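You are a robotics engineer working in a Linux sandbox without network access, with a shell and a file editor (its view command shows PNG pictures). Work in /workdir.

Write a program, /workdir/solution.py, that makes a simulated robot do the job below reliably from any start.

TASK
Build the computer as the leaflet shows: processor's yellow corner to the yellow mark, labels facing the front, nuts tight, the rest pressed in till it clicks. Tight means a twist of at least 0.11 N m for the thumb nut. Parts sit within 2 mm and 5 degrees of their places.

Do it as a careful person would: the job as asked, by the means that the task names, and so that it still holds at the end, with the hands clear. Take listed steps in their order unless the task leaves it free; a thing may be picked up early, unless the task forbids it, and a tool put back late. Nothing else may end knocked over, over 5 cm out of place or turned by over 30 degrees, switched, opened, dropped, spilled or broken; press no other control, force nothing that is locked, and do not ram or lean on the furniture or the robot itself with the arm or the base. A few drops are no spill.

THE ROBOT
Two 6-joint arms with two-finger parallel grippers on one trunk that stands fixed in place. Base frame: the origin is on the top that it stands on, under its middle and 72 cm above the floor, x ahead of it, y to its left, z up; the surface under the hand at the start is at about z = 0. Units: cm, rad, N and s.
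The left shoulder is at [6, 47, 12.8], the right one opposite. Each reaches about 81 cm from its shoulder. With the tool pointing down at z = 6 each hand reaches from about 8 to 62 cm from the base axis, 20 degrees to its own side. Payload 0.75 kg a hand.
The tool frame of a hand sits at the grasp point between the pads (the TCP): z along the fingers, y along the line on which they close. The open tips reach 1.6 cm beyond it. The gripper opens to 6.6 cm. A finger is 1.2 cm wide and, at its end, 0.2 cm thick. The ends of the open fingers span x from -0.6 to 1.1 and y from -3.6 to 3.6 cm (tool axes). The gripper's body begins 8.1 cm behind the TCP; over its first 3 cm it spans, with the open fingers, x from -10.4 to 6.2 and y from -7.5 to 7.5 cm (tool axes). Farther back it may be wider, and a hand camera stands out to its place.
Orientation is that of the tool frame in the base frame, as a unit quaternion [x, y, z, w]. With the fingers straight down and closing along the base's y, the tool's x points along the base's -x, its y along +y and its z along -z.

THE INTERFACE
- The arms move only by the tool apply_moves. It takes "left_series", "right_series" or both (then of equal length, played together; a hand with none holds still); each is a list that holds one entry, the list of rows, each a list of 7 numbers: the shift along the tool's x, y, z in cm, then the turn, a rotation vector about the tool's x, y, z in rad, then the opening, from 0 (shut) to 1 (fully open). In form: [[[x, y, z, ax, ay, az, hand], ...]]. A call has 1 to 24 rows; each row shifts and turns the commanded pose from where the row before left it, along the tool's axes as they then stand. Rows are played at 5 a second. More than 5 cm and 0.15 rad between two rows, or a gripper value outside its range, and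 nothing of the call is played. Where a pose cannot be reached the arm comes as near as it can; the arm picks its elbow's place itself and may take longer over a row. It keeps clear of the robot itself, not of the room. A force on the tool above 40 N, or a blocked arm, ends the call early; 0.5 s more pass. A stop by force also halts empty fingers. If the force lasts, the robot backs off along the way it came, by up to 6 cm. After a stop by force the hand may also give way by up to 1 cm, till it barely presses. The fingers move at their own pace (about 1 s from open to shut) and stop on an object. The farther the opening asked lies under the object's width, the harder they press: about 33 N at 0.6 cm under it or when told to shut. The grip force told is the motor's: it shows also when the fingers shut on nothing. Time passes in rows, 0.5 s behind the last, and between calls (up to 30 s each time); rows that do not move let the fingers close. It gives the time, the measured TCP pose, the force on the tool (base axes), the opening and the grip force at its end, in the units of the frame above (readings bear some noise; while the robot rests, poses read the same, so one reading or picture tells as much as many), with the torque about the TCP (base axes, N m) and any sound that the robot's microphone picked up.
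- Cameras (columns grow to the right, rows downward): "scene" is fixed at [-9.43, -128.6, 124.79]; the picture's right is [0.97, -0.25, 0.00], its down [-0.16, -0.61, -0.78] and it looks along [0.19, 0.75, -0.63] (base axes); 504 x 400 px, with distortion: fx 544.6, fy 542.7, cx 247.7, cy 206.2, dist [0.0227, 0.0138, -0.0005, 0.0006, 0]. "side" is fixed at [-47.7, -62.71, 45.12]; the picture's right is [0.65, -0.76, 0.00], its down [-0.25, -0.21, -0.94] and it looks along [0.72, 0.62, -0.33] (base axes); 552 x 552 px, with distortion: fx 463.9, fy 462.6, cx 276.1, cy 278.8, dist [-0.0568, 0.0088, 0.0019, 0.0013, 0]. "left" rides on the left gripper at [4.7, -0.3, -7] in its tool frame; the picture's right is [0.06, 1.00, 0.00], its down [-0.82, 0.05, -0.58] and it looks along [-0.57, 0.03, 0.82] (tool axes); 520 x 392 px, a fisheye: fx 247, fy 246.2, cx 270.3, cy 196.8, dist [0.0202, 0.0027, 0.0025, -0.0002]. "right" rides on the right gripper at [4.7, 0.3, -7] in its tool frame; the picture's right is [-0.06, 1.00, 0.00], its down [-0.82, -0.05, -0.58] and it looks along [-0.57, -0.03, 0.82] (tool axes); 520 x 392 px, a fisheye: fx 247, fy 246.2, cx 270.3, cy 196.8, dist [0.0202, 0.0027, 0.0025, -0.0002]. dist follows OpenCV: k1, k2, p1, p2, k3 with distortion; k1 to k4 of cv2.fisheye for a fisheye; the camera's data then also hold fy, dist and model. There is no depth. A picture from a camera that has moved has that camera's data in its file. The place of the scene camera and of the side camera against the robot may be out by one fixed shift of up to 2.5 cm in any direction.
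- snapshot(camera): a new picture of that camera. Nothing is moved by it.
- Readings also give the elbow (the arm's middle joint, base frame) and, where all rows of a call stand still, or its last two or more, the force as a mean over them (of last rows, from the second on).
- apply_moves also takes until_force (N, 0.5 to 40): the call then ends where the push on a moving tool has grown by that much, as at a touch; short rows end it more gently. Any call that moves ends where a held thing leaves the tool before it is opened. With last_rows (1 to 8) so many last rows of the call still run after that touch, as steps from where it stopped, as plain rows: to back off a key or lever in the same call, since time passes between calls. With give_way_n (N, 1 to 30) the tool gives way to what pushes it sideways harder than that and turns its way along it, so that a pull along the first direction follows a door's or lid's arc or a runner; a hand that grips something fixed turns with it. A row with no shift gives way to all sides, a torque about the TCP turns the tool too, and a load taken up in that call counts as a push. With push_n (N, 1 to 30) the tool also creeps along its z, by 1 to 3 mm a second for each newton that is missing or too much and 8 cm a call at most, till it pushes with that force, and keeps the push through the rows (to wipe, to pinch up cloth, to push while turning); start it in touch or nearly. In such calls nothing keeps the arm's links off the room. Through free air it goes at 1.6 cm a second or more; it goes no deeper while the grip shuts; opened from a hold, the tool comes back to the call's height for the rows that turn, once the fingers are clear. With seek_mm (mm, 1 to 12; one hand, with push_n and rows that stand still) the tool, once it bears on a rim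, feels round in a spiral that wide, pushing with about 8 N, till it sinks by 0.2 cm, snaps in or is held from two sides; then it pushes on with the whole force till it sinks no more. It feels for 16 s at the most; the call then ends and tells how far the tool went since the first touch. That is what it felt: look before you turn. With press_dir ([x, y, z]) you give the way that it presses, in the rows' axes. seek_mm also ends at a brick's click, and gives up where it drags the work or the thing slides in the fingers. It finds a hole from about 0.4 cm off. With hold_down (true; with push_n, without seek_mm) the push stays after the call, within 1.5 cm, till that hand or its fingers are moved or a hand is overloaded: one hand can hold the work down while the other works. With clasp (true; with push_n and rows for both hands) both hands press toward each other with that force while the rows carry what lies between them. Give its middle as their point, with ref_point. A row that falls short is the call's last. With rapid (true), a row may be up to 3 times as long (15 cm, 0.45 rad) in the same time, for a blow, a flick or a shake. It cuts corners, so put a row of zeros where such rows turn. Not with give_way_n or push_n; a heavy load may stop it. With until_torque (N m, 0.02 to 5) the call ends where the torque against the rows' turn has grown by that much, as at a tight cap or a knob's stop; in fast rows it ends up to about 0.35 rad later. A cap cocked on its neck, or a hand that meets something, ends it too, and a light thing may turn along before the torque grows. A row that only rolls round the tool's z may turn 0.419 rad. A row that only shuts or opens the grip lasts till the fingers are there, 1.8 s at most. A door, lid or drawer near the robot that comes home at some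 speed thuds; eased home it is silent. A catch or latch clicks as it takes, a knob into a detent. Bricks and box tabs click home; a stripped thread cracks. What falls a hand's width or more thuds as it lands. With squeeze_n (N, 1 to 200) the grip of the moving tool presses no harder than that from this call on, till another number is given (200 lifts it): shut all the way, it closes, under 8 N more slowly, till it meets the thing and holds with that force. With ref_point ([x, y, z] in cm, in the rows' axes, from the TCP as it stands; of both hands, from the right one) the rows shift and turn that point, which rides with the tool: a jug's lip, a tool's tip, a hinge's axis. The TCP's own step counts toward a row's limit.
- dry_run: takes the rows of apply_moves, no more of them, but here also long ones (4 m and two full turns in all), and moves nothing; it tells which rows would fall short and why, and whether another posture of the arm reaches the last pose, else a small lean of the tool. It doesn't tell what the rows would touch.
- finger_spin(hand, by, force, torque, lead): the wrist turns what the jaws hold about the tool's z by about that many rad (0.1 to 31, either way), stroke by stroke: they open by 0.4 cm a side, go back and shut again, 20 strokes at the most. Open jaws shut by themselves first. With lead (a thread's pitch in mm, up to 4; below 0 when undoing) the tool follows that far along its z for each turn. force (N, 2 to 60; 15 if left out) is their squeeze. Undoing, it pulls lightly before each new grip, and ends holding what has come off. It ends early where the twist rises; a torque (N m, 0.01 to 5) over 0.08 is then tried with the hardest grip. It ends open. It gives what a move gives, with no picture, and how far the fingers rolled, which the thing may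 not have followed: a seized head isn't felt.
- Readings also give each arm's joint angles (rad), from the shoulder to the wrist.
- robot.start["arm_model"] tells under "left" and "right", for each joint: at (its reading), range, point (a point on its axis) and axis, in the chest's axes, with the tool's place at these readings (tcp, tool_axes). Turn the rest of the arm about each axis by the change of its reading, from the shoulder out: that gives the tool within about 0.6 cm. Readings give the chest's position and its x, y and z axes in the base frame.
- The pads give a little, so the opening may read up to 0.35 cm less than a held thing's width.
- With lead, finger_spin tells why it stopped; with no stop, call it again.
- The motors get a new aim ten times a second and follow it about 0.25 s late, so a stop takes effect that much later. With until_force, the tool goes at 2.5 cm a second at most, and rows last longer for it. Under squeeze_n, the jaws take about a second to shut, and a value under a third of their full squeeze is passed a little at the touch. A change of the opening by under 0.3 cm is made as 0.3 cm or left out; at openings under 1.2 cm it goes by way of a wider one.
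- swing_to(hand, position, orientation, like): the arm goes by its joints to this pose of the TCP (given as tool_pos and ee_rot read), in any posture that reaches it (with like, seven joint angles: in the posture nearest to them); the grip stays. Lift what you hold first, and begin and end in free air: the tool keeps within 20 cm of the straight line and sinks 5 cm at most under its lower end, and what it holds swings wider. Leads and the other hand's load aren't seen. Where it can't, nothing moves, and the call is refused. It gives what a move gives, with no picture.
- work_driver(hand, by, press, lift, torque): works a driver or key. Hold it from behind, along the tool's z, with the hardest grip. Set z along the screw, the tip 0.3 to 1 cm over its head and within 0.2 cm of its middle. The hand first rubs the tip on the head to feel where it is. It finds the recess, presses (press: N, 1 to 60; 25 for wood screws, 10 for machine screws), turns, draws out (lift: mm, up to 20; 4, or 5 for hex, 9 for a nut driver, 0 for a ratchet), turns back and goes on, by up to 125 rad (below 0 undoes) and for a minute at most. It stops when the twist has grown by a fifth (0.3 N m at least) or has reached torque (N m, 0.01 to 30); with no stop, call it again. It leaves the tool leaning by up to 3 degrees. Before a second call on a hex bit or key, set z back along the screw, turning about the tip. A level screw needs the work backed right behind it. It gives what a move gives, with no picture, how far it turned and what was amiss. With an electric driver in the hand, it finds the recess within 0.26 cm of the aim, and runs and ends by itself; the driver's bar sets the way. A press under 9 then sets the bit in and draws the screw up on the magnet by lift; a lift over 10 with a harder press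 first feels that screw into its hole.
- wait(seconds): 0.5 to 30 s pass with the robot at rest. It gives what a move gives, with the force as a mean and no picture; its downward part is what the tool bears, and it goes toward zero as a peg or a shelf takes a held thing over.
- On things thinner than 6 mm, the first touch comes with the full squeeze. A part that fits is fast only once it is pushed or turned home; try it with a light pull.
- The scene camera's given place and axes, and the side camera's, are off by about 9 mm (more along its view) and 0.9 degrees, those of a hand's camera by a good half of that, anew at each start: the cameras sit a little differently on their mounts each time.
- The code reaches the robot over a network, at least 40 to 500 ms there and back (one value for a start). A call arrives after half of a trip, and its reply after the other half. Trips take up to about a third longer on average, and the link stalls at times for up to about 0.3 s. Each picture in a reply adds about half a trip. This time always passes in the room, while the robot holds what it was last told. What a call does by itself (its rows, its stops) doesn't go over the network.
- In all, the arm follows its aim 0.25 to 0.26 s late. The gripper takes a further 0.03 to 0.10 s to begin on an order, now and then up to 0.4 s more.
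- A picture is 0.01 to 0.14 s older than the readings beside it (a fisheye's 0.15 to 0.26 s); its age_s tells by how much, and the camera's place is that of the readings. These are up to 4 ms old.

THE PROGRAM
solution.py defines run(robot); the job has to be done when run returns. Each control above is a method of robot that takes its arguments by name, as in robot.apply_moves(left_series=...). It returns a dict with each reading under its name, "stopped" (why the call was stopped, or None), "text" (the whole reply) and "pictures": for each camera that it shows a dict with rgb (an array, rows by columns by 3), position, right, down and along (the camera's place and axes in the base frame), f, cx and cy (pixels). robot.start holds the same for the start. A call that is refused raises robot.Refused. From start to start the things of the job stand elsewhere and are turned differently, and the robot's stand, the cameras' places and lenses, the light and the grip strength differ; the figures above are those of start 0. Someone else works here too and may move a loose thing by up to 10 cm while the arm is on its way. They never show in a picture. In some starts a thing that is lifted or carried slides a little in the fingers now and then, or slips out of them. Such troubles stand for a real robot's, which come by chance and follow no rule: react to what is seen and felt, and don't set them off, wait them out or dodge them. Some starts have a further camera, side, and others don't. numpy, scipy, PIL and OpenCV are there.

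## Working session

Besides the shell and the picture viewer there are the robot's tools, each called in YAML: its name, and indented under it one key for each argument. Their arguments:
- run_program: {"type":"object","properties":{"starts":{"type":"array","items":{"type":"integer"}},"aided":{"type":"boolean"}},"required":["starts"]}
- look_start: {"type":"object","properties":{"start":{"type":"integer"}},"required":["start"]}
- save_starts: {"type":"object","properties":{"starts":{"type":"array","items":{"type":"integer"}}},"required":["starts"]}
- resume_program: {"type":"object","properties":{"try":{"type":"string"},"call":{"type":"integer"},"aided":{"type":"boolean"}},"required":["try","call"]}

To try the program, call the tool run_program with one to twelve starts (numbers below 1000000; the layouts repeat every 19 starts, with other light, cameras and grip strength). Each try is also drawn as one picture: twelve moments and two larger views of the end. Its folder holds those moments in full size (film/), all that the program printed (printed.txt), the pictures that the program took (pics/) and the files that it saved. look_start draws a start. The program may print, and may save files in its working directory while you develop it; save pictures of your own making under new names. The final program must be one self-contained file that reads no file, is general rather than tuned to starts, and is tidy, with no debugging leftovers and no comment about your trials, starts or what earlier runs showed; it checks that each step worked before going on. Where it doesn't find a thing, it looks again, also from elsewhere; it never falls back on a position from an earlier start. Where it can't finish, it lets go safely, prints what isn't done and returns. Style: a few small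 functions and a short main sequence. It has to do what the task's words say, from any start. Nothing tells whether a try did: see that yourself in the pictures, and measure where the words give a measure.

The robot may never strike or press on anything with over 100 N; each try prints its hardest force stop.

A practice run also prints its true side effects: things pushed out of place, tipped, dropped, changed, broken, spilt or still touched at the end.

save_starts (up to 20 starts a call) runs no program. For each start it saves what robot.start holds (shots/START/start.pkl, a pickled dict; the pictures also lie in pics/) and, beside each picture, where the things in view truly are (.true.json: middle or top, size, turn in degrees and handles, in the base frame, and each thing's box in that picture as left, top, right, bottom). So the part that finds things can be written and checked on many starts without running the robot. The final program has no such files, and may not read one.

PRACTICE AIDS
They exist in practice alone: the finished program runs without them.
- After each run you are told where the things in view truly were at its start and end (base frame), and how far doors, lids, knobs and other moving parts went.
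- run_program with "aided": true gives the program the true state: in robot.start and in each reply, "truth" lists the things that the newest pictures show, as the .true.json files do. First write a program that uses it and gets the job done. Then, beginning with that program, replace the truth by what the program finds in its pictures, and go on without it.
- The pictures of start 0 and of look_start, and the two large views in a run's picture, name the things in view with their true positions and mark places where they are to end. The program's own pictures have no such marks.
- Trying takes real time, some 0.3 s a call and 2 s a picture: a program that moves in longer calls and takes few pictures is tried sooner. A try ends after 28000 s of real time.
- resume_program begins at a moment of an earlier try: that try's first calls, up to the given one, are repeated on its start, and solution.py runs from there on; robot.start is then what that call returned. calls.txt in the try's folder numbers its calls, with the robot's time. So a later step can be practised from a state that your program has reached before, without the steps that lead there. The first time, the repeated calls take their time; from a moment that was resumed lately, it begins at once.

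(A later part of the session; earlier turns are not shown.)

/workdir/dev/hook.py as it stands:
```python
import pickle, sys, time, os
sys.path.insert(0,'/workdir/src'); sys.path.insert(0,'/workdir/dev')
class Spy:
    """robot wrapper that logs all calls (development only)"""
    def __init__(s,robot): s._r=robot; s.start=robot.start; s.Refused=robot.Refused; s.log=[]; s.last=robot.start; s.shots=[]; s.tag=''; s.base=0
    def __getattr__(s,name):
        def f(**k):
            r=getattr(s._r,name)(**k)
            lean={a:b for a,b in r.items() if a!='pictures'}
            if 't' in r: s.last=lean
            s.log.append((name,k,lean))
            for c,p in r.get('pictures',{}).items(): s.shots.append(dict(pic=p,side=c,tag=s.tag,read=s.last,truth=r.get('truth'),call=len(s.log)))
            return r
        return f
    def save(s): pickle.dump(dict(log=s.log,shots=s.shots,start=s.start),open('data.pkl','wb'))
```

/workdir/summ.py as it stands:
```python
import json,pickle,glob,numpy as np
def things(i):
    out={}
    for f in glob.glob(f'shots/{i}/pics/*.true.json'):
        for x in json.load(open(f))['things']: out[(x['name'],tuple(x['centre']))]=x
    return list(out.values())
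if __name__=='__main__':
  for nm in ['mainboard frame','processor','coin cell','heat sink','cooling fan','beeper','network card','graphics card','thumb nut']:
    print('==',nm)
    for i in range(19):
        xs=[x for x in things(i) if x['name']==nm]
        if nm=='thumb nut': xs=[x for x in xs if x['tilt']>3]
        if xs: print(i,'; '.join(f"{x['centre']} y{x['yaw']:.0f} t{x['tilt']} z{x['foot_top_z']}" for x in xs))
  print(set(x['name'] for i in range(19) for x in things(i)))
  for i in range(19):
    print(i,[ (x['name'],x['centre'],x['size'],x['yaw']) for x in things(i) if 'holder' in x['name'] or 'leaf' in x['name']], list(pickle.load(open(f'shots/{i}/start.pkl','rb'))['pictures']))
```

```bash
cd /workdir; cat src/plan.py src/work.py dev/ex.py dev/ck.py solution.py
```

```text
from finder import *


# ---------------------------------------------------------------- choosing grasps

GAPS = (0.8, 0.45, 0.2)


def strain(arm, q):
    """A cost for postures near the arm's limits."""
    read = q - arm.offset.value
    margin = np.minimum(read - JOINT_LOW, JOINT_HIGH - read)
    cost = ((1 - margin / (0.3, 0.15, 0.5, 0.5, 0.2, 0.3)).clip(0) ** 2).sum(-1) * 3 + 0.15 * read[..., 3] ** 2
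    return np.where(arm.reaches(q), cost, np.inf)


def access(cell, arm, tools, widths, ground, lift):
    """For tool poses at which fingers close or open: a cost, and how far (a side) they can be open."""
    q = arm.ik(tools)
    cost = np.max([strain(arm, q), strain(arm, arm.ik(shift(z=lift) @ tools)), strain(arm, arm.ik(tools @ shift(z=-3)))], 0)
    cost, gap = cost + np.where(tools[:, 2, 2] < 0.1, 6 * (1 + tools[:, 2, 2]), np.inf), np.zeros(len(tools))
    tried = np.flatnonzero(np.isfinite(cost))
    if len(tried):
        rooms = [np.minimum(*(cell.room(arm, at, ground, np.minimum(widths[tried] + 2 * g, FULL_WIDTH), [], loaded=False)
                              for at in (q[tried], arm.ik(tools[tried] @ shift(z=-2))))) for g in GAPS]
        rooms = np.minimum.accumulate(rooms[::-1])[::-1]
        costs = np.where(rooms > -0.3, 6 * (0.3 - rooms).clip(0), np.inf) + np.array([[0], [0.4], [1.5]])
        cost[tried], gap[tried] = cost[tried] + costs.min(0), np.take(GAPS, costs.argmin(0))
    return cost, gap


class Options:
    """How well an arm can use each grasp of a part at a pose, and under which of its like turns."""

    def __init__(self, cell, arm, part, at, lift):
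        tools, widths, _ = part.kind.grasps
        poses = at @ part.kind.alike
        cost, gap = (a.reshape(len(poses), -1) for a in access(
            cell, arm, (poses[:, None] @ tools).reshape(-1, 4, 4), np.tile(widths, len(poses)), cell.ground([part]), lift))
        self.at, self.cost, self.gap = poses[cost.argmin(0)], cost.min(0), gap[cost.argmin(0), np.arange(len(tools))]


def companions(kind, one):
    """A cost for each grasp as the second hand's, while a hand holds by the given one."""
    tools, widths, costs = kind.grasps
    clear = (outside(hand_shapes(tools[one], widths[one] + 1.2), hand_points(tools, widths + 1.2)) - 0.6 * HAND_PADS).min(1)
    back = (outside(hand_shapes(np.eye(4), widths.max()), carry(inv(tools) @ tools[one], HAND.frame_points(3.2))) - 0.8).min(1)
    return np.where((clear > 0.15) & (back > 0), 2 * (1.2 - clear).clip(0) + tools[:, :3, 2] @ tools[one, :3, 2] + 1, np.inf)


def meeting(cell, part, giver, held, taken):
    """A pose of the part in which two hands can hold it by the given grasps; None if there is none."""
    taker, n = cell.other(giver), 3000
    poses = pose(Rotation.random(n, random_state=RANDOM).as_matrix(), RANDOM.uniform((14, -8, 13), (34, 8, 24), (n, 3))) @ shift(*-part.shape.middle)
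    joints = {arm: np.array([arm.ik(poses @ grasp @ shift(z=back)) for back in (0, -5)]) for arm, grasp in ((giver, held), (taker, taken))}
    cost = sum(strain(arm, q).max(0) for arm, q in joints.items()) + 0.1 * poses[:, 2, 3]
    for i in np.argsort(cost)[:40]:
        if np.isfinite(cost[i]) and all(cell.room(arm, q[:, i], cell.ground([part]), 4.0, [], 2.0, False).min() > 1 for arm, q in joints.items()):
            return poses[i]
    return None


def chains(cell, part, first, last):
    """Sequences of (arm, grasp number) from the first costs to the last ones, with their costs."""
    costs = part.kind.grasps[2]
    mates = functools.cache(lambda one: companions(part.kind, one))
    cheapest = lambda cost: [i for i in np.argsort(cost)[:8] if np.isfinite(cost[i])]
    for arm in cell.arms:
        total = first[arm] + last[arm] + 2 * costs
        yield from ((total[i], [(arm, i)]) for i in cheapest(total))
    if min(np.min(first[arm] + last[arm] + 2 * costs) for arm in cell.arms) < 10 or part.shape.high.max() < 3:
        return
    for arm in cell.arms:
        other = cell.other(arm)
        for i in cheapest(first[arm] + costs):
            total = first[arm][i] + costs[i] + mates(i) + last[other] + 2 * costs + 6
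            yield from ((total[j], [(arm, i), (other, j)]) for j in cheapest(total)[:2])
            for k in cheapest(last[arm] + 2 * costs)[:3]:
                total = first[arm][i] + costs[i] + mates(i) + 0.3 * costs + mates(k) + last[arm][k] + 2 * costs[k] + 11
                yield from ((total[j], [(arm, i), (other, j), (arm, k)]) for j in cheapest(total)[:1])


def plan(cell, part, goal):
    """The cheapest workable sequence of grasps that takes a part from where it lies to the goal."""
    picks = {arm: Options(cell, arm, part, part.at, 4) for arm in cell.arms}
    places = {arm: Options(cell, arm, part, goal, part.kind.entry + 2) for arm in cell.arms}
    tools = part.kind.grasps[0]
    for cost, chain in sorted(chains(cell, part, *({arm: o[arm].cost for arm in o} for o in (picks, places))), key=lambda c: c[0])[:25]:
        if all(meeting(cell, part, giver, tools[i], tools[j]) is not None for (giver, i), (_, j) in itertools.pairwise(chain)):
            return cost, chain, picks[chain[0][0]], places[chain[-1][0]]
    raise Trouble(f"no way to hold the {part.name}")
from plan import *


# ---------------------------------------------------------------- taking, passing and placing parts

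PAD = TIP - 0.4 * Z


def reach(arm, goal, step=2.5, exact=0.05):
    """Moves the tool straight to a pose, allowing for the error seen in the last pictures."""
    goal = goal @ inv(arm.trim)
    for attempt in range(7):
        path = arm.straight(goal, step)
        if not np.all(np.isfinite(path)) or not arm.follow(path):
            raise Trouble(f"the {arm.side} arm did not get there: {arm.reply['stopped']}")
        far, angle = apart(arm.tool, goal)
        within = exact + 0.008 * attempt
        if far < 2 * within and angle < 15 * within and np.hypot(*(arm.tool - goal)[:2, 3]) < within:
            return


def sighted(cell, shots):
    """Keeps the tools' errors that a fit to these shots has found."""
    for arm in cell.arms:
        arm.trim = from_twist(shots[-1].stances[arm.side].error.value)


def hold(arm, part, at, loose=0.3):
    part.put(at, loose, 0.05, loose, 0.025, loose / 2, 0.025, holder=arm, pivot=PAD)
    arm.load = part


def close_on(arm, part, grasp, width):
    """Shuts the fingers on a part, which centres it between them."""
    at = part.holder.tool @ part.holder.trim @ part.at if part.holder else part.at
    off = to_twist(inv(arm.tool @ arm.trim) @ at @ grasp) * (1, 0, 1, 0, 1, 0)
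    arm.grip(0)
    if not width - 0.5 < arm.width < width + 0.25:
        arm.grip(arm.width + 1.2)
        return False
    hold(arm, part, from_twist(off) @ inv(grasp))
    return True


def withdraw(cell, arm):
    """Backs the open fingers off along their length, or upward where that is not possible."""
    tool = arm.tool @ arm.trim
    for goal in (tool @ shift(z=-3.5), shift(z=3.5) @ tool, tool @ shift(z=-2)):
        if np.all(np.isfinite(arm.straight(goal))):
            return reach(arm, goal, 1.2, 1)


def pick(cell, arm, part, shots, number, options):
    """Takes a lying part by the numbered grasp and lifts it."""
    tools, widths, _ = part.kind.grasps
    aim = options.at[number] @ tools[number]
    grasp, middle = inv(options.at[number]) @ aim, carry(part.at, part.shape.middle)
    arm.trim = np.eye(4)
    cell.clear_away(cell.other(arm))
    arm.grip(widths[number] + 2 * options.gap[number])
    cell.go(arm, arm.ik(aim @ shift(z=-3)))
    cell.widen(arm)
    part.put(options.at[number], 0.3, 0.05)
    shots = shots + cell.shoot(arm)
    if not refine(cell, shots, part) or np.linalg.norm(carry(part.at, part.shape.middle) - middle) > 0.6:
        raise Trouble(f"the {part.name} is not where it was")
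    sighted(cell, shots)
    part.put(min(part.at @ part.kind.alike, key=lambda at: apart(at @ grasp, aim)[1]), 0.3, 0.05)
    arm.grip(widths[number] + 2 * options.gap[number])
    reach(arm, part.at @ grasp @ shift(z=-1.2), 1.2, 0.12)
    reach(arm, part.at @ grasp, 1.5, 0.07)
    if not close_on(arm, part, grasp, widths[number]):
        withdraw(cell, arm)
        raise Trouble(f"the {part.name} was missed")
    reach(arm, shift(z=4) @ arm.tool @ arm.trim, 1.0, 1)


def post_watcher(cell, arm, points, shunned=()):
    """Puts the other arm where its camera sees the points from the side, clear of this arm."""
    watcher, middle = cell.other(arm), points.mean(0)
    others = [item for q in (arm.joints, *shunned) for item in cell.figure(arm, q)]
    choices = np.concatenate([cell.viewpoints(watcher, middle[None], near, near + 8, others, 40, 15) for near in (13, 21)])
    share = np.array([cell.in_sight(watcher, q, points, cell.lying() + cell.figure(arm)[:5])[0].mean() for q in choices])
    sights = middle - (watcher.fk(choices) @ watcher.mount)[:, :3, 3]
    crossing = np.linalg.norm(np.cross(unit(sights), unit(middle - (arm.tool @ arm.mount)[:3, 3])), axis=1)
    merits = 4 * share + 2 * crossing - 0.15 * np.linalg.norm(sights, axis=1) + 1.5 * unit(sights)[:, 2].clip(None, -0.45)
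    return cell.visit(watcher, choices, merits - 0.15 * np.abs(choices - watcher.joints).max(1))


def measure_held(cell, arm, reaches=(12, 7, 4, 3, 2)):
    """Fits the held part and the board to a picture from each hand; gives the share of the part's edges found."""
    part, shots = arm.load, cell.shoot(*cell.arms)
    hold(arm, part, part.at)
    cell.board.put(cell.board.at, 0.1, 0.1, 1e-3, 1e-4, 1e-4, 0.003)
    outlines = fit(shots, known(cell), [part, cell.board, *cell.fingers[arm]], [part.error, cell.board.error, *stance_errors(shots)],
                   reaches, lambda body: 2.5 if body is part else 5)
    sighted(cell, shots)
    cell.last = shots, outlines
    return hits(outlines, part).mean()


def line_up(cell, arm, part, seat):
    """Brings a held part right over its seat (in the board's frame), watched by both cameras."""
    over = lambda height: shift(z=part.kind.entry + height) @ cell.board.at @ seat @ inv(part.at)
    arm.trim = np.eye(4)
    cell.go(arm, arm.ik(over(1.6)))
    points = np.r_[open_surface(part.shape, cell.board.at @ seat @ shift(z=part.kind.entry + 0.5)), open_surface(part.shape, cell.board.at @ seat)]
    post_watcher(cell, arm, points[points[:, 2] < np.median(points[:, 2]) + 1], [arm.ik(over(-part.kind.entry))])
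    for attempt in range(6):
        share = measure_held(cell, arm)
        off = to_twist(inv(over(0.35) @ part.at) @ arm.tool @ arm.trim @ part.at)
        if attempt < 9: log = ("  held", round(share, 2), off[:3].round(2), np.degrees(off[3:]).round(1), to_twist(part.at @ inv(part.base)).round(2)[[0, 2, 4]])
        if share < 0.25:
            raise Trouble(f"the {part.name} is not seen in the hand")
        if attempt and np.hypot(*off[:2]) < 0.05 + 0.01 * attempt and np.linalg.norm(off[3:]) < 0.015 + 0.002 * attempt:
            break
        reach(arm, over(0.35), 1.0)
    print(attempt, *log)
from hook import *
from work import *
import ck,traceback,re
np.set_printoptions(linewidth=250,suppress=True,precision=2)
PLAIN=re.compile(r'^(t:|left|right|chest)')
def extra(text): return ' '.join(l[:110] for l in text.split('\n') if l and not PLAIN.match(l))
def state(cell,arm,goal,tag):
    p=arm.load;d=(arm.tool@arm.trim@p.at)[:3,3]-goal[:3,3];return f"{tag}:{d[0]:.2f},{d[1]:.2f},{d[2]:.2f} F{arm.reply[arm.side+'_contact_force'][2]:.0f} {extra(arm.heard)}|"
def begin(robot,path=None,base=0):
    r=Spy(robot);r.base=base
    if path: 
        cell,more=ck.restore('/workdir/runs/'+path+'.ck',r)
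        for a in cell.arms: a.take(robot.start)
    else: cell=Cell(r);more={};print([p.name for p in survey(cell)]);ck.save(cell,'survey')
    return r,cell,more
def fetch(cell,p,k):
    shots=pinpoint(cell,p);cost,chain,pi,pl=plan(cell,p,cell.board.at@p.seat);arm,i=chain[0]
    pick(cell,arm,p,shots,i,pi);seat=inv(cell.board.at)@pl.at[i];print(p.name,arm.side,'w',arm.width,'tilt',round(np.degrees(np.arccos(-(pl.at[i]@p.kind.grasps[0][i])[2,2].clip(-1,1)))))
    line_up(cell,arm,p,seat);ck.save(cell,f'over{k}',seat=seat,last=cell.last,gap=pl.gap[i]);return arm,seat,pl.gap[i]
def shove(cell,arm,seat,forces):
    p=arm.load;goal=cell.board.at@seat;arm.line(goal@inv(p.at)@inv(arm.trim),.5,push=0*Z);out=state(cell,arm,goal,'0')
    for F in forces:
        ok=arm.follow([arm.joints],push=-F*Z);out+=state(cell,arm,goal,F)
        if not ok or 'click' in arm.heard: break
    arm.follow([arm.joints],push=0*Z);print('  ',out)
def let_go(cell,arm,gap,k):
    p=arm.load;at=arm.tool@arm.trim@p.at;arm.grip(arm.width+.15+2*gap);arm.load=None;p.put(at,.2,.2,.2,.05,.05,.05,pivot=carry(at,p.shape.middle));withdraw(cell,arm);cell.widen(arm)
    shots=cell.shoot(*cell.arms);cell.board.put(cell.board.at,0.1,0.1,1e-3,1e-4,1e-4,0.003)
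    o=fit(shots,known(cell),[p,cell.board],[p.error,cell.board.error,*stance_errors(shots)],(8,5,3,2));m=inv(cell.board.at@p.seat)@p.at
    print('   after',hits(o,p).mean().round(2),m[:3,3],m[:3,2]);ck.save(cell,f'in{k}',last=(shots,o),part=p)
"""checkpoints of the Cell for resumed tries (development only)"""
from hook import *
import model,world,parts,cell as cellmod,io,numpy as np
def named():
    d={}
    for m in(model,world,cellmod,parts):
        for k,v in vars(m).items():
            if type(v).__name__=='Shape': d[k]=v
    for k,v in parts.KINDS.items(): d['K'+k]=v
    for k,v in world.FINGERS.items(): d['F%d'%k]=v
    return d
def save(cell,name,**more):
    ids={id(v):k for k,v in named().items()};ids[id(cell.robot)]='robot';m=cell.mapped;cell.mapped=None,None;last=cell.__dict__.pop('last',None)
    class P(pickle.Pickler):
        def persistent_id(s,o): return ids.get(id(o))
    P(open(name+'.ck','wb')).dump((cell,more));cell.mapped=m;cell.last=last
    n=getattr(cell.robot,'log',None)
    if n is not None: print('ck',name,len(n)+cell.robot.base)
def restore(path,robot):
    d=named();d['robot']=robot
    class U(pickle.Unpickler):
        def persistent_load(s,k): return d[k]
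    cell,more=U(open(path,'rb')).load()
    for p,n in zip(cell.parts,parts.kit(cell.tray,cell.rack)): p.seat,p.home=n.seat,n.home
    return cell,more
import sys; sys.path.insert(0,'/workdir/dev')
from ex import *
def run(robot):
    r,cell,more=begin(robot,'012_start14/survey',83)
    try:
        for k in range(5):
            p=cell.parts[k];arm,seat,gap=fetch(cell,p,k)
            shove(cell,arm,seat,(5,10,15,20,25) if p.kind.presser else (3,6));let_go(cell,arm,gap,k)
    except Exception: traceback.print_exc(file=sys.stdout)
    finally: r.save()
```

```bash
cd /workdir; cat src/search.py src/survey.py src/finder.py
```

```text
from world import *


# ---------------------------------------------------------------- finding a shape by its colours

CUBE = pose(Rotation.create_group("O").as_matrix())
RANDOM = np.random.default_rng(1)


class Evidence:
    """How much better each material explains each pixel of a shot than the things already known do."""

    def __init__(self, shot, placed):
        self.shot, self.camera = shot, shot.camera()[0]
        tones = tone(cv2.resize(shot.rgb, None, fx=0.5, fy=0.5, interpolation=cv2.INTER_AREA))
        pixels = np.stack(np.mgrid[:tones.shape[0], :tones.shape[1]][::-1], -1) * 2 + 0.5
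        self.rays = shot.lens.rays(pixels).reshape(-1, 3) @ self.camera[:3, :3].T
        self.misfits = np.stack([misfit(tones, m) for m in INDEX.values()])
        self.misfits = np.minimum(self.misfits, self.misfits[0] + 0.5) * ~shot.glare[::2, ::2]
        self.distance, self.material = np.where(shot.lens.inside(pixels), np.inf, -1), np.zeros(pixels.shape[:2], int)
        self.add(placed)

    def add(self, placed):
        distance, material = (a.reshape(self.distance.shape) for a in trace(placed, self.camera[:3, 3], self.rays))
        self.material = np.where(distance < self.distance, material, self.material)
        self.distance = np.minimum(distance, self.distance)
        known = np.concatenate([self.misfits.min(0, keepdims=True), self.misfits[1:]])
        around = [np.roll(self.material, step, (0, 1)) for step in ((0, 0), (1, 1), (-1, 1), (1, -1), (-1, -1))]
        self.gains = np.clip(np.take_along_axis(known, np.array(around), 0).min(0) - self.misfits, -1.7, 3)

    def at(self, points):
        """Row and column of points (camera frame), and whether nothing known hides them."""
        column, row = np.moveaxis(self.shot.lens.project(points) / 2 + 0.25, -1, 0).astype(int)
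        row, column = row.clip(0, self.distance.shape[0] - 1), column.clip(0, self.distance.shape[1] - 1)
        return row, column, np.sqrt(np.einsum("...i,...i", points, points)) < self.distance[row, column] + 0.4


def support(evidence, shape, poses):
    """For each pose, the evidence summed over the surface in view, and that surface (cm2 at the views' ranges)."""
    points, normals, materials = shape.skin
    total = area = np.zeros(len(poses))
    for view, far in evidence:
        m = inv(view.camera) @ poses
        there = carry(m, points).astype(np.float32)
        row, column, seen = view.at(there)
        facing = (inv(m)[:, :3, 3] @ normals.T - (points * normals).sum(1)).clip(0) * seen * far ** 2 * np.einsum("...i,...i", there, there) ** -1.5
        total, area = total + (facing * view.gains[materials, row, column]).sum(1), area + facing.sum(1)
    return total, area


def jiggled(shape, poses, move, twist):
    """Random poses near the given ones; twist is a spread of angles, or one for each base axis."""
    size = np.exp(RANDOM.uniform(-1.5, 0.5, (2, len(poses), 1)))
    turns = Rotation.from_rotvec(RANDOM.normal(size=(len(poses), 3)) * twist * size[0]).as_matrix()
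    middles = carry(poses, shape.middle[None])[:, 0] + RANDOM.normal(size=(len(poses), 3)) * (1, 1, 0.5) * move * size[1]
    return pose(turns @ poses[:, :3, :3], middles) @ shift(*-shape.middle)


def rested(shape, poses, ground):
    """The poses lowered or raised till they rest on the ground: mostly on the table or a mat, else on anything."""
    points = carry(poses, shape.hull_points)
    floor = np.minimum(ground.height(points), np.where(RANDOM.random((len(poses), 1)) < 0.7, 0.6, 9))
    return pose(at=np.outer((floor - points[..., 2]).max(1), Z)) @ poses


def climb(evidence, shape, poses, move, twist, ground=None, rounds=9):
    """Improves the poses by random trials, dropping the weak ones; gives the best."""
    scores = support(evidence, shape, poses)[0]
    for done in np.linspace(0, 1, rounds):
        keep = np.argsort(-scores)[:int(20 - 17 * done)]
        trials = jiggled(shape, np.repeat(poses[keep], 120 // len(keep), 0), move * 0.25 ** done, np.multiply(twist, 0.25 ** done))
        trials = rested(shape, trials, ground) if ground else trials
        trials = np.concatenate([poses[keep, None], trials.reshape(len(keep), -1, 4, 4)], 1)
        scores = support(evidence, shape, trials.reshape(-1, 4, 4))[0].reshape(len(keep), -1)
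        poses, scores = trials[np.arange(len(keep)), scores.argmax(1)], scores.max(1)
    return poses[scores.argmax()]


def seeing(evidence, point, count=4):
    """The nearest views in which a point is in sight, with their ranges."""
    found = []
    for view in evidence:
        there = carry(inv(view.camera), point + np.r_[np.eye(3), -np.eye(3)[:2]])
        found.append((view, np.linalg.norm(there.mean(0)), view.at(there)[2].mean()))
    return [(view, far) for view, far, share in sorted(found, key=lambda f: f[1] / (f[2] + 1e-6))[:count] if share]


def seeds(evidence, shape, ground, count):
    """Places where the colours of a shape show and nothing known explains them."""
    step = float(np.clip(np.median(shape.high - shape.low) / 5, 0.3, 1.5))
    grid = np.stack(np.meshgrid(np.arange(-3, 70, step), np.arange(-58, 62, step), 0, indexing="ij"), -1)[:, :, 0]
    grid[..., 2] = ground.height(grid) + np.clip((shape.high - shape.low).min() / 2, 0.2, 1.5)
    materials, total, views = np.unique(shape.skin[2]), 0, 0.7
    share = np.bincount(shape.skin[2], np.linalg.norm(shape.skin[1], axis=1))[materials]
    for view in evidence:
        there = carry(inv(view.camera), grid.reshape(-1, 3)).reshape(grid.shape)
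        row, column, seen = view.at(there)
        seen = seen * (np.linalg.norm(there, axis=-1) < 60) * (grid[..., 2] < 8)
        gains = view.gains[materials[share > 0.15 * share.sum()]].max(0)
        total, views = total + seen * gains[row, column].clip(-1), views + seen
    inner, outer = (cv2.GaussianBlur(total / views, (0, 0), np.median(shape.high - shape.low) / step * wide) for wide in (0.28, 0.9))
    heat, found = (inner - 0.7 * outer) * np.where(ground.height(grid) < 0.7, 1, 0.5) * (inner > -0.3), []
    while len(found) < count and heat.max() > 0.05:
        found.append(grid[np.unravel_index(heat.argmax(), heat.shape)])
        heat[np.linalg.norm((grid - found[-1])[..., :2], axis=-1) < np.linalg.norm(shape.high - shape.low) * 0.5] = 0
    return found


def scattered(shape, point, ground, lies, count=500):
    """Random poses of a shape that rests about a point on one of the ways it may lie."""
    poses = pose(rot(2, RANDOM.uniform(0, 2 * np.pi, count))) @ lies[RANDOM.integers(len(lies), size=count)] @ shift(*-shape.middle)
    poses[:, :3, 3] += point + RANDOM.normal(size=(count, 3)) * np.linalg.norm(shape.high - shape.low) / 8
    return rested(shape, poses, ground)


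def match(evidence, shape, poses, move, twist, ground=None):
    """The best pose that climbing from the given ones finds, and its score for a view."""
    evidence = seeing(evidence, np.median(carry(poses, shape.middle[None])[:, 0], 0))
    best = climb(evidence, shape, poses, move, twist, ground)
    if ground:
        size = shape.high - shape.low
        alike = CUBE[np.abs(np.abs(CUBE[:, :3, :3]) @ size - size).max(1) < 0.35 * size.max()]
        best = climb(evidence, shape, rested(shape, best @ shift(*shape.middle) @ alike @ shift(*-shape.middle), ground), move, np.divide(twist, 2), ground)
    return best, support(evidence, shape, best[None])[0][0] / (len(evidence) + 0.7)
from cell import *


# ---------------------------------------------------------------- calibrating on the board and surveying the table

def furnish(cell, board):
    cell.desk.put(board, 1e-3)


def known(cell, but=()):
    return [body for body in cell.bodies if body.base is not None and body is not cell.haze and body not in but]


def sight_board(cell, shot):
    """Finds the board in a shot of an arm not yet calibrated; gives its pose as that camera has it, or None."""
    evidence = [(Evidence(shot, [(DESK, shift(34, 0, -5))] + staged(shot, [])), 30)]
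    x, y, yaw = np.mgrid[20:46:1.5, -16:21:1.5, -0.3:0.31:0.1].reshape(3, -1)
    at = climb(evidence, BOARD, pose(rot(2, yaw), np.c_[x, y, 0 * x]), 1.0, 0.05)
    total, area = support(evidence, BOARD, at[None])
    return at if total > 2 * area > 300 else None


def align(cell, shot, at):
    """Corrects a shot's stance by the board, which it seems to see at the given pose."""
    stance = shot.stances[shot.side]
    tool, spread = stance.tool()[0], stance.error.spread
    stance.error.value, stance.error.spread = to_twist(inv(tool) @ cell.board.at @ inv(at) @ tool), Guess(5, 0.2).spread
    found = hits(fit([shot], known(cell), [cell.board], [stance.error], (16, 11, 7, 4, 3), lambda body: 5))
    stance.error.spread = spread
    return found.mean() > 0.55 and len(found) > 150


def calibrate(cell, shots, marks, reaches=(4, 3)):
    """Fits both arms' offsets and the marks' poses to the shots."""
    guesses = [guess for arm in cell.arms for guess in (arm.offset, arm.footing, arm.mount_error)]
    measured = marks + [finger for arm in cell.arms for finger in cell.fingers[arm]]
    return fit(shots, known(cell), measured, guesses + [body.error for body in marks] + stance_errors(shots), reaches, lambda body: 6)


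def board_shots(cell, arm, shots):
    """Looks at the board from poses that differ in every joint, calibrating as it goes."""
    cell.clear_away(cell.other(arm))
    used = []
    for attempt in range(14):
        centre = cell.board.at if used or cell.board.base is not None else shift(31, 2) @ shift(*RANDOM.normal(size=2) * 2 * attempt)
        choices = cell.viewpoints(arm, carry(centre, [(0, 3, 2)]), *((17, 28) if used else (30, 34)), None, lowest=35 if used else 55)
        points = carry(centre, BOARD.skin[0][BOARD.skin[1][:, 2] > 0])
        share = np.array([cell.in_sight(arm, q, points, [])[0].mean() for q in choices])
        fresh = np.abs((choices[:, None] - (used or [arm.joints])) * (3, 2, 2, 1.5, 1.5, 0.8)).sum(-1).min(1)
        shot = cell.visit(arm, choices, np.minimum(share, 0.7) * 12 + (fresh if used else -0.2 * fresh))
        at = cell.board.at if len(used) > 1 else sight_board(cell, shot)
        if at is not None and cell.board.base is None:
            cell.board.put(shift(*at[:2, 3]) @ turn(2, heading(at)), 5, 5, 0.03, 0.001, 0.001, 0.2)
            furnish(cell, cell.board.at)
        if at is not None and align(cell, shot, at):
            used.append(arm.joints)
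            shots.append(shot)
            calibrate(cell, shots, [cell.board], (4,))
            furnish(cell, cell.board.at)
        elif not shots:
            cell.board.base = None
        if len(used) == 5:
            return
    raise Trouble("the board was not found")


def table_shots(cell, arm, region, count, near=24, far=32):
    """Pictures that between them show the points of a region, from more than one side if they can."""
    placed = cell.lying([cell.haze]) + cell.figure(cell.other(arm))
    choices = cell.viewpoints(arm, region, near, far, None, 110, 50)
    worth = []
    for q in choices:
        seen, sight = cell.in_sight(arm, q, region, placed)
        worth.append(seen * np.clip((50 - np.linalg.norm(sight, axis=1)) / 15, 0, 1) * (unit(sight)[:, 2] < -0.5))
    worth, have, shots = np.array(worth), np.zeros(len(region)), []
    for _ in range(count):
        merits = (0.4 ** have - 0.4 ** (have + worth)).sum(1)
        shots.append(cell.visit(arm, choices, merits * (1 - 0.04 * np.abs(choices - arm.joints).max(1))))
        have += worth[np.abs(choices - arm.joints).sum(1).argmin()]
    return shots


def half_table(arm):
    region = np.stack(np.meshgrid(np.arange(3, 66, 4.0), np.arange(-2, 57, 4.0) * np.sign(arm.root[1]), 1.5), -1).reshape(-1, 3)
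    return region[np.linalg.norm((region - arm.root)[:, :2], axis=1) > 12]
from survey import *


# ---------------------------------------------------------------- finding the leaflet, the holders and the parts

SHEET = Shape(LEAFLET.solids[0])


def level(at):
    return shift(*at[:2, 3]) @ turn(2, heading(at))


def adopt(evidence, body):
    for view in evidence:
        view.add([(body.shape, body.at)])


def find_leaflet(cell, evidence):
    x, y, yaw = np.mgrid[15:27:1.5, -20:21:1.5, -0.2:0.21:0.1].reshape(3, -1)
    views = [(view, 40) for view in evidence]
    at = climb(views, SHEET, cell.board.at @ pose(rot(2, yaw), np.c_[x, y, 0 * x]), 0.7, (0.005, 0.005, 0.03))
    cell.leaflet.put(level(at), 2, 2, 0.05, 0.002, 0.002, 0.05)
    fit([view.shot for view in evidence], known(cell), [cell.leaflet], [cell.leaflet.error], (12, 8, 4), lambda body: 10)
    adopt(evidence, cell.leaflet)


def find_holder(cell, evidence, holder):
    """Finds a holder by its mat, and its turn by the parts that it should offer."""
    full = Shape(*holder.shape.solids, *[s.moved(part.home) for part in cell.parts if part.mat is holder for s in part.shape.solids])
    found = []
    for point in seeds(evidence, holder.shape, cell.ground([cell.haze]), 2):
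        views = seeing(evidence, point, 5)
        x, y, yaw = np.mgrid[-6:6.1:1.5, -6:6.1:1.5, 0:6.28:0.17].reshape(3, -1)
        at = climb(views, full, pose(rot(2, yaw), np.c_[x, y, 0 * x] + point * (1, 1, 0)), 0.7, (0.005, 0.005, 0.06))
        total, area = support(views, full, at[None])
        found.append((total[0] / (area[0] + 50), level(at)))
    quality, at = max(found, key=lambda f: f[0], default=(0, None))
    if quality < 1:
        raise Trouble("a parts holder was not found")
    holder.put(at, 1, 1, 0.02, 0.001, 0.001, 0.1)
    fit([view.shot for view in evidence], known(cell), [holder], [holder.error], (10, 6, 4), lambda body: 8)
    adopt(evidence, holder)


def judge(cell, evidence, part, at, score):
    """Fits a part's edges from a guessed pose; gives how convincing that is (above 0 if at all), and the pose."""
    middle = carry(at, part.shape.middle)
    part.put(at, 0.5, 0.1, pivot=middle)
    views = seeing(evidence, middle, 5)
    found = hits(fit([view.shot for view, _ in views], known(cell), [part], [part.error], (7, 4, 3)))
    at, part.base = part.at, None
    return (found.sum() - 0.55 * len(found) - 4) * np.sqrt(score) if score > 0 else -1, at


def find_near(cell, evidence, part, at):
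    poses = jiggled(part.shape, np.tile(at, (30, 1, 1)), 0.3, 0.05)
    return judge(cell, evidence, part, *match(evidence, part.shape, poses, 0.25, 0.05))


def find_anywhere(cell, evidence, part, points=None):
    """Tries the likeliest places, with the part flat on one of its sides and also leaning."""
    ground, size = cell.ground([cell.haze, part]), np.linalg.norm(part.shape.high - part.shape.low)
    lies = np.concatenate([CUBE, KEYED.repeat(12, 0)])
    found = [match(evidence, part.shape, scattered(part.shape, point, ground, lies), size / 10, (tilt, tilt, 0.3), ground)
             for point in points or seeds(evidence, part.shape, ground, 4 if size > 4 else 9) for tilt in (0, 0.2)]
    return max((judge(cell, evidence, part, *f) for f in found if f[1] > 0), key=lambda f: f[0], default=(-1, None))


def find_parts(cell, evidence, parts):
    """Looks for the parts on their holders and then anywhere, large ones first; gives those not found."""
    parts = sorted(parts, key=lambda part: -np.prod(part.shape.high - part.shape.low))
    for at_home in (True, False):
        for part in parts:
            if part.base is None and (part.mat or not at_home):
                merit, at = find_near(cell, evidence, part, part.mat.at @ part.home) if at_home else find_anywhere(cell, evidence, part)
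                if merit > 0:
                    part.put(at, 0.3, 0.05)
                    adopt(evidence, part)
    return [part for part in parts if part.base is None]


def survey(cell):
    """Calibrates both arms and finds everything on the table."""
    cell.haze.put(np.eye(4), 1)
    furnish(cell, shift(29, 1))
    near, wide = [], []
    for arm in cell.arms[::-1]:
        board_shots(cell, arm, near)
        wide += table_shots(cell, arm, half_table(arm), 7)
    return study(cell, near, wide)


def study(cell, near, wide):
    evidence = [Evidence(shot, staged(shot, known(cell))) for shot in wide]
    find_leaflet(cell, evidence)
    for holder in (cell.tray, cell.rack):
        find_holder(cell, evidence, holder)
    calibrate(cell, near + wide, [cell.board, cell.tray, cell.rack])
    cell.haze.base = None
    return find_parts(cell, [Evidence(shot, staged(shot, known(cell))) for shot in wide], cell.parts)


# ---------------------------------------------------------------- measuring a part from close by

def open_surface(shape, at):
    return carry(at, shape.skin[0][::4][(shape.skin[1][::4] @ at[2, :3]) > -1e-6])


def close_shots(cell, part, count):
    """Pictures of a lying part from different sides, taken by the nearer arm."""
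    middle, points = carry(part.at, part.shape.middle), open_surface(part.shape, part.at)
    arm = min(cell.arms, key=lambda arm: np.linalg.norm(arm.root - middle) + 99 * bool(arm.load))
    near = 12 + 0.5 * (part.shape.high - part.shape.low).max()
    cell.free_hand(arm)
    choices = cell.viewpoints(arm, middle[None], near, near + 8, [], lowest=35)
    share = np.array([cell.in_sight(arm, q, points, cell.lying([part]))[0].mean() for q in choices])
    sights = middle - (arm.fk(choices) @ arm.mount)[:, :3, 3]
    merits, shots = 4 * share - 0.08 * np.linalg.norm(sights, axis=1) + 0.8 * unit(sights)[:, 2].clip(-0.8) ** 2, []
    for _ in range(count):
        shots.append(cell.visit(arm, choices, merits - 0.25 * np.abs(choices - arm.joints).max(1)))
        merits -= 4 * (unit(sights) @ unit(middle - shots[-1].camera()[0][:3, 3]) - 0.5).clip(0)
    return shots


def upright(part, at):
    """A round part that nearly stands is taken to stand."""
    middle = part.shape.middle
    stands = part.kind.alike is ROUND and at[2, 2] > 0.96
    return (shift(*carry(at, middle) - middle), 0.015) if stands else (at, 0.08)


def refine(cell, shots, part, reaches=(6, 4, 3, 2)):
    """Fits a lying part to close shots; tells whether the last of them bears that out."""
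    at, loose = upright(part, part.at)
    part.put(at, 0.3, 0.3, 0.2, loose, loose, 0.08, pivot=carry(at, part.shape.middle))
    outlines = fit(shots, known(cell), [part], [part.error, *stance_errors(shots)], reaches)
    found = hits([outline for outline in outlines if outline.shot is shots[-1]])
    return found.mean() > 0.45 or (len(found) < 12 and hits(outlines).mean() > 0.55)


def search_again(cell, part):
    """Looks for a part around its last place, and then all over the table."""
    last, part.base = None if part.base is None else part.at[:3, 3], None
    for attempt in range(3):
        shots = []
        for arm in cell.arms:
            region = half_table(arm)
            if last is not None and attempt == 0:
                region = region[np.linalg.norm((region - last)[:, :2], axis=1) < 14]
            if len(region) > 6 and not arm.load:
                cell.free_hand(arm)
                shots += table_shots(cell, arm, region, 3 + len(region) // 50, 21, 29)
        if not find_parts(cell, [Evidence(shot, staged(shot, known(cell))) for shot in shots], [part]):
            return
    raise Trouble(f"the {part.name} was not found")


def pinpoint(cell, part):
    """Measures where a part lies, searching for it if it is not where it was; gives the shots."""
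    for _ in range(3):
        if part.base is not None:
            shots, at = close_shots(cell, part, 2), part.at
            evidence = [Evidence(shot, staged(shot, known(cell, [part]))) for shot in shots]
            middle = carry(at, part.shape.middle)
            tries = [find_near(cell, evidence, part, at), find_anywhere(cell, evidence, part, [middle])]
            if part.kind.alike is ROUND:
                merit, standing = find_near(cell, evidence, part, shift(*middle - part.shape.middle))
                tries.append((1.25 * merit, standing))
            merit, best = max(tries, key=lambda found: found[0])
            part.put(best if merit > 0 else at, 0.3, 0.05)
            if merit > 0 and refine(cell, shots, part):
                return shots
        search_again(cell, part)
    raise Trouble(f"the {part.name} could not be made out")
```

```bash
cd /workdir; cat dev/lab.py | head -60; cat dev/hook.py dev/t4.py dev/v5.py dev/fake.py; ls runs/017_start14 runs/017_start14/film; python summ.py 2>/dev/null | head -40
```

```text
"""offline tools: load logged shots as Shot objects, overlays, geometry refinement"""
import sys;sys.path.insert(0,'/workdir/dev')
from hook import *
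from space import *
import os
CAL3=dict(left=([-0.82,-0.05,-0.13,2.7,0.42,0.],[0.24,-0.07,0.28,*np.radians([0.24,0.34,-0.16])]),right=([-1.17,0.14,-0.39,1.08,2.39,-0.71],[0.2,-0.07,-0.18,*np.radians([-0.28,0.94,-1.14])]))
def arms_of(start,cal=None):
    class F: pass
    F.start=start;A={s:Arm(F,s) for s in('left','right')}
    if cal=='3':
        if os.path.exists('/workdir/dev/cal3.pkl'):
            c=pickle.load(open('/workdir/dev/cal3.pkl','rb'))
            for s,a in A.items(): a.offset.value,a.mount,a.mount_error.value,a.footing.value=(list(c[s])+[np.zeros(6)])[:4]
        else:
            for s,a in A.items(): a.offset.value=np.radians(CAL3[s][0])*a.signs;a.mount_error.value=np.array(CAL3[s][1])
    return A
def load(d,A=None,cal='3'):
    D=pickle.load(open('/workdir/'+d+'/data.pkl','rb'));A=A or arms_of(D['start'],cal);S=[]
    for s in D['shots']:
        for a in A.values(): a.take(s['read'])
        t=Shot(s['pic'],s['side'],{k:Stance(a) for k,a in A.items()});t.tag=s['tag'];t.truth=s.get('truth');S.append(t)
    return A,S,D
def tile(ims,cols,f='/workdir/tmp/m.png'):
    h=max(i.shape[0] for i in ims);w=max(i.shape[1] for i in ims);m=np.zeros((h*-(-len(ims)//cols),w*cols,3),np.uint8)
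    for k,i in enumerate(ims): m[k//cols*h:k//cols*h+i.shape[0],k%cols*w:k%cols*w+i.shape[1]]=i
    cv2.imwrite(f,m[...,::-1])
def view(shot,target,half,bodies=(),n=380,gamma=.6,wire=True,outlines=(),others=()):
    """upright pinhole close-up with the model's visible edges"""
    C=shot.camera()[0];target=np.array(target,float);d=target-C[:3,3];r=np.linalg.norm(d);d/=r;u=unit(np.cross(d,Z+[1e-3,0,0]));v=np.cross(d,u)
    i,j=np.meshgrid(*[np.linspace(-half,half,n)]*2);P=target+i[...,None]*u+j[...,None]*v
    im=cv2.remap(shot.rgb,shot.lens.project(carry(inv(C),P)),None,cv2.INTER_CUBIC);im=np.ascontiguousarray((255*(np.clip(im,0,255)/255.)**gamma).astype(np.uint8))
    def dots(W,col,rad=0):
        q=W-C[:3,3];ok=q@d>.1;q=q[ok];xy=(np.c_[q@u,q@v]*r/(q@d)[:,None]+half)/(2*half)*(n-1)
        for x,y in np.round(xy).astype(int):
            if 0<=x<n and 0<=y<n: cv2.circle(im,(int(x),int(y)),rad,col,-1)
    if wire:
        placed=[(b.shape,b.place(shot)[0]) for b in [*bodies,*others] if getattr(b,'base',0) is not None]
        for b in bodies:
            if getattr(b,'base',0) is None: continue
            W=[]
            for s in b.shape.solids:
                for (p,q),nn in s.edges:
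                    if nn[0]@nn[1]<.9: W.append(np.linspace(p,q,int(np.linalg.norm(p-q)/(half*2/n*5))+2))
            W=carry(b.place(shot)[0],np.concatenate(W));q=W-C[:3,3];far=np.linalg.norm(q,axis=1)
            dots(W[trace(placed,C[:3,3],q/far[:,None])[0]>far-.03],(255,0,255))
    for o in outlines:
        if o.shot is shot:
            f=o.measure(3)[0];p,a=o.in_camera();ok=np.isfinite(f)
            dots(carry(C,p[~ok]),(255,0,0),1);dots(carry(C,(p+a*f[:,None]*np.linalg.norm(p,axis=1)[:,None]/shot.lens.focus)[ok]),(0,255,255),1)
    cv2.putText(im,f"az{np.degrees(np.arctan2(-d[1],-d[0])):.0f} el{np.degrees(np.arcsin(-d[2])):.0f} r{r:.0f}",(2,12),0,.45,(255,255,0),1);return im
def best(S,target,n,elmax=90,dmax=30,bodies=()):
    c=[]
    for s in S:
        C=s.camera()[0];d=np.array(target)-C[:3,3];r=np.linalg.norm(d)
        if r<dmax and s.lens.inside(s.lens.project(carry(inv(C),target)),35) and np.degrees(np.arcsin(-d[2]/r))<elmax and trace(staged(s,bodies),C[:3,3],d[None]/r)[0][0]>r-1: c.append((s,d/r,r))
    V=np.array([x[1] for x in c]);w=1/np.array([x[2] for x in c])**2;sel=[int(np.argmax(w))]
    while len(sel)<min(n,len(c)): sel.append(int(np.argmax(np.min(np.linalg.norm(V[:,None]-V[sel],axis=-1),1)*w)))
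    return [c[i][0] for i in sel]
def refine(body,outlines,reach,sig=.15):
    """one step on the bounding boxes of the body's solids; returns (lo,hi,sd) per solid"""
import pickle, sys, time, os
sys.path.insert(0,'/workdir/src'); sys.path.insert(0,'/workdir/dev')
class Spy:
    """robot wrapper that logs all calls (development only)"""
    def __init__(s,robot): s._r=robot; s.start=robot.start; s.Refused=robot.Refused; s.log=[]; s.last=robot.start; s.shots=[]; s.tag=''; s.base=0
    def __getattr__(s,name):
        def f(**k):
            r=getattr(s._r,name)(**k)
            lean={a:b for a,b in r.items() if a!='pictures'}
            if 't' in r: s.last=lean
            s.log.append((name,k,lean))
            for c,p in r.get('pictures',{}).items(): s.shots.append(dict(pic=p,side=c,tag=s.tag,read=s.last,truth=r.get('truth'),call=len(s.log)))
            return r
        return f
    def save(s): pickle.dump(dict(log=s.log,shots=s.shots,start=s.start),open('data.pkl','wb'))
from fake import *
from plan import *
def layout(n):
    r=Fake(n%19);cell=Cell(r);0
    L=pickle.load(open(f'/workdir/tmp/lay{n}.pkl','rb'))
    for b in cell.bodies:
        k=[i for i,(name,at) in enumerate(L) if name==b.name]
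        if k: b.put(L.pop(k[0])[1],.3,.05)
    b=cell.parts[0];b.put(shift(*carry(b.at,BEEPER.middle)[:2]),.3,.05)
    return r,cell
if __name__=='__main__':
  for n in map(int,sys.argv[1:]):
    r,cell=layout(n);out=[]
    for p in cell.parts:
        t=time.time();goal=cell.board.at@p.seat
        try:
            cost,chain,pi,pl=plan(cell,p,goal);G=p.kind.grasps[0];i,k=chain[0][1],chain[-1][1];tilt=lambda m:round(np.degrees(np.arccos(-m[2,2].clip(-1,1))))
            out.append(f"{p.name[:5]} {cost:.1f} {''.join(a.side[0] for a,_ in chain)} {tilt(pi.at[i]@G[i])}/{tilt(pl.at[k]@G[k])} g{pi.gap[i]}/{pl.gap[k]}"+(f" {time.time()-t:.0f}s" if time.time()-t>3 else ''))
        except Trouble as e: out.append(p.name+' NONE')
        p.put(goal,.1)
    print(n,' | '.join(out))
from lab import *
from work import *
import ck
ims=[]
for f in sys.argv[2:]:
    cell,more=ck.restore('/workdir/runs/'+f+'.ck',None);shots,outl=more['last']
    for a in cell.arms:
        if a.load: p=a.load;c=carry(p.place(shots[0])[0],p.shape.middle)
    if 'part' in more: p=more['part'];c=carry(p.place(shots[0])[0],p.shape.middle)
    B=[b for b in cell.bodies[3:]]+cell.fingers[cell.arms[0]]+cell.fingers[cell.arms[1]]
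    ims+=[view(s,c-.4*Z,float(sys.argv[1]),B,380,outlines=[o for o in outl if o.body is p]) for s in shots]
tile(ims,min(4,len(ims)))
"""offline stand-in for the robot: kinematics with offsets, own renderer, kinematic grasps (development only)"""
import sys;sys.path.insert(0,'/workdir/dev')
from hook import *
from cell import *
import copy
class Fake:
    class Refused(Exception): pass
    def __init__(s,n,things=None,seed=0):
        s.start=pickle.load(open(f'/workdir/shots/{n}/start.pkl','rb'));s.rng=np.random.default_rng(seed);s.t=0;s.calls=0;s.pics=0
        s.arms={k:Arm(s,k) for k in('left','right')};s.nom={k:Arm(s,k) for k in s.arms};s.cmd={}
        for k,a in s.arms.items():
            a.offset.value=s.rng.normal(size=6)*.025;a.footing.value[:3]=s.rng.normal(size=3)*(.4,.4,.1);a.mount_error.value=s.rng.normal(size=6)*a.mount_error.spread*.7
            s.cmd[k]=a.read+a.sag(a.read)
        s.bodies=[];s.sound=''
        for name,shape,at in things or [('board',BOARD,shift(33.8,4)),('desk',DESK,shift(33.8,4)),('leaflet',LEAFLET,shift(53.6,10.6)),('stand',STAND,np.eye(4))]:
            b=Body(name,shape);b.put(at,1);s.bodies.append(b)
    def reply(s,stopped=None):
        r=dict(t=s.t,stopped=stopped,text=s.sound);s.sound='';s.calls+=1
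        for k,a in s.arms.items():
            T=s.nom[k].fk(a.read);r[k+'_tool_pos']=T[:3,3].tolist();r[k+'_ee_rot']=Rotation.from_matrix(T[:3,:3]).as_quat().tolist();r[k+'_grip_width']=a.width;r[k+'_grip_force']=30*(a.load is not None)
            r[k+'_contact_force']=[0,0,0];r[k+'_wrist_torque']=[0,0,0]
        return r
    def wait(s,seconds): s.t+=seconds;return s.reply()
    def grip(s,a,opening): a.width=opening*6.6
    def step(s,a,q,opt): a.read=q
    def apply_moves(s,**opt):
        for k,a in s.arms.items():
            rows=opt.get(k+'_series',[[]])[0];assert len(rows)<=24
            for row in rows:
                assert np.all(np.isfinite(row)) and np.linalg.norm(row[:3])<=5 and np.linalg.norm(row[3:6])<=.15 and 0<=row[6]<=1,row
                q=s.nom[k].ik(s.nom[k].fk(s.cmd[k])@from_twist(np.array(row[:6])));s.t+=.2
                if not np.all((q>JOINT_LOW-.2)&(q<JOINT_HIGH+.1)): print('FAKE: row falls short',q);return s.reply('fell short')
                s.cmd[k]=q;e=q-a.sag(q)-a.read;s.step(a,a.read+np.sign(e)*np.clip(np.abs(e)-FRICTION*.9,0,None)+s.rng.normal(size=6)*4e-4*(np.abs(e)>FRICTION),opt);s.grip(a,row[6])
        s.t+=.5;return s.reply()
    def snapshot(s,camera):
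        s.pics+=1;a=s.arms[camera];C=a.tool@a.mount@from_twist(a.mount_error.value);px=np.stack(np.mgrid[:392,:520][::-1],-1);rays=a.lens.rays(px).reshape(-1,3)@C[:3,:3].T
        placed=[(b.shape,(b.holder.tool if b.holder else np.eye(4))@b.at) for b in s.bodies]+[p for x in s.arms.values() for p in limbs(x,x.joints,x.width,x.tool)]
        d,m=trace(placed,C[:3,3],rays);col=np.array([v[0] for v in MATERIALS.values()],float);col[0]=(60,58,55);im=col[m];im[np.isinf(d)]=(200,198,190)
        im=cv2.GaussianBlur(im.reshape(392,520,3),(0,0),.7)+s.rng.normal(size=(392,520,3))*3
        return dict(pictures={camera:dict(s.start['pictures'][camera],rgb=im.clip(0,255).astype(np.uint8))})
runs/017_start14:
calls.txt
data.pkl
film
film.png
in0.ck
over0.ck
pics
printed.txt
solution.py

runs/017_start14/film:
00_0s.png
01_26s.png
02_43s.png
03_61s.png
04_77s.png
05_95s.png
06_120s.png
07_146s.png
08_173s.png
09_210s.png
10_248s.png
11_283s.png
== mainboard frame
0 [28.8, 4.0, 2.5] y-90 t0 z[0.0, 5.0]
1 [33.8, 4.0, 2.5] y-90 t0 z[0.0, 5.0]
2 [33.8, 4.0, 2.5] y-90 t0 z[0.0, 5.0]
3 [33.8, 4.0, 2.5] y-90 t0 z[0.0, 5.0]
4 [33.8, 4.0, 2.5] y-90 t0 z[0.0, 5.0]
5 [33.8, 4.0, 2.5] y-90 t0 z[0.0, 5.0]
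7 [33.8, 4.0, 2.5] y-90 t0 z[0.0, 5.0]
8 [33.8, 4.0, 2.5] y-90 t0 z[0.0, 5.0]
9 [33.8, 4.0, 2.5] y-90 t0 z[0.0, 5.0]
12 [33.8, 4.0, 2.5] y-90 t0 z[0.0, 5.0]
13 [33.8, 4.0, 2.5] y-90 t0 z[0.0, 5.0]
14 [33.8, 4.0, 2.5] y-90 t0 z[0.0, 5.0]
15 [28.8, -1.0, 2.5] y-90 t0 z[0.0, 5.0]
16 [33.8, 4.0, 2.5] y-90 t0 z[0.0, 5.0]
17 [33.8, 4.0, 2.5] y-90 t0 z[0.0, 5.0]
18 [33.8, 4.0, 2.5] y-90 t0 z[0.0, 5.0]
== processor
0 [23.2, -18.5, 1.5] y-13 t0 z[1.3, 1.7]
1 [28.3, -19.8, 1.5] y-13 t0 z[1.3, 1.7]
2 [28.2, -21.1, 1.5] y-9 t0 z[1.3, 1.7]
3 [27.3, -19.5, 1.5] y-10 t0 z[1.3, 1.7]
4 [25.0, -20.4, 1.5] y-7 t0 z[1.3, 1.7]
5 [27.3, -19.5, 1.5] y-10 t0 z[1.3, 1.7]
6 [22.3, -24.5, 1.5] y-10 t0 z[1.3, 1.7]
7 [28.1, -18.5, 1.5] y-10 t0 z[1.3, 1.7]
8 [25.8, -21.4, 1.5] y-6 t0 z[1.3, 1.7]
9 [27.2, -24.0, 1.5] y-9 t0 z[1.3, 1.7]
10 [30.9, -19.4, 1.5] y-20 t0 z[1.3, 1.7]
11 [21.2, -18.5, 1.5] y-11 t0 z[1.3, 1.7]
12 [28.2, -18.7, 1.5] y-8 t0 z[1.3, 1.7]
13 [20.3, -19.3, 1.5] y-10 t0 z[1.3, 1.7]
14 [23.1, -21.8, 1.5] y-1 t0 z[1.3, 1.7]
15 [21.1, -24.5, 1.5] y-12 t0 z[1.3, 1.7]
16 [23.0, -18.1, 1.5] y-11 t0 z[1.3, 1.7]
17 [29.8, -18.5, 1.5] y-13 t0 z[1.3, 1.7]
18 [30.3, -18.3, 1.5] y-12 t0 z[1.3, 1.7]
== coin cell
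0 [22.9, -23.3, 1.5] y-93 t0 z[1.3, 1.6]
1 [27.9, -24.5, 1.5] y-93 t0 z[1.3, 1.6]
```

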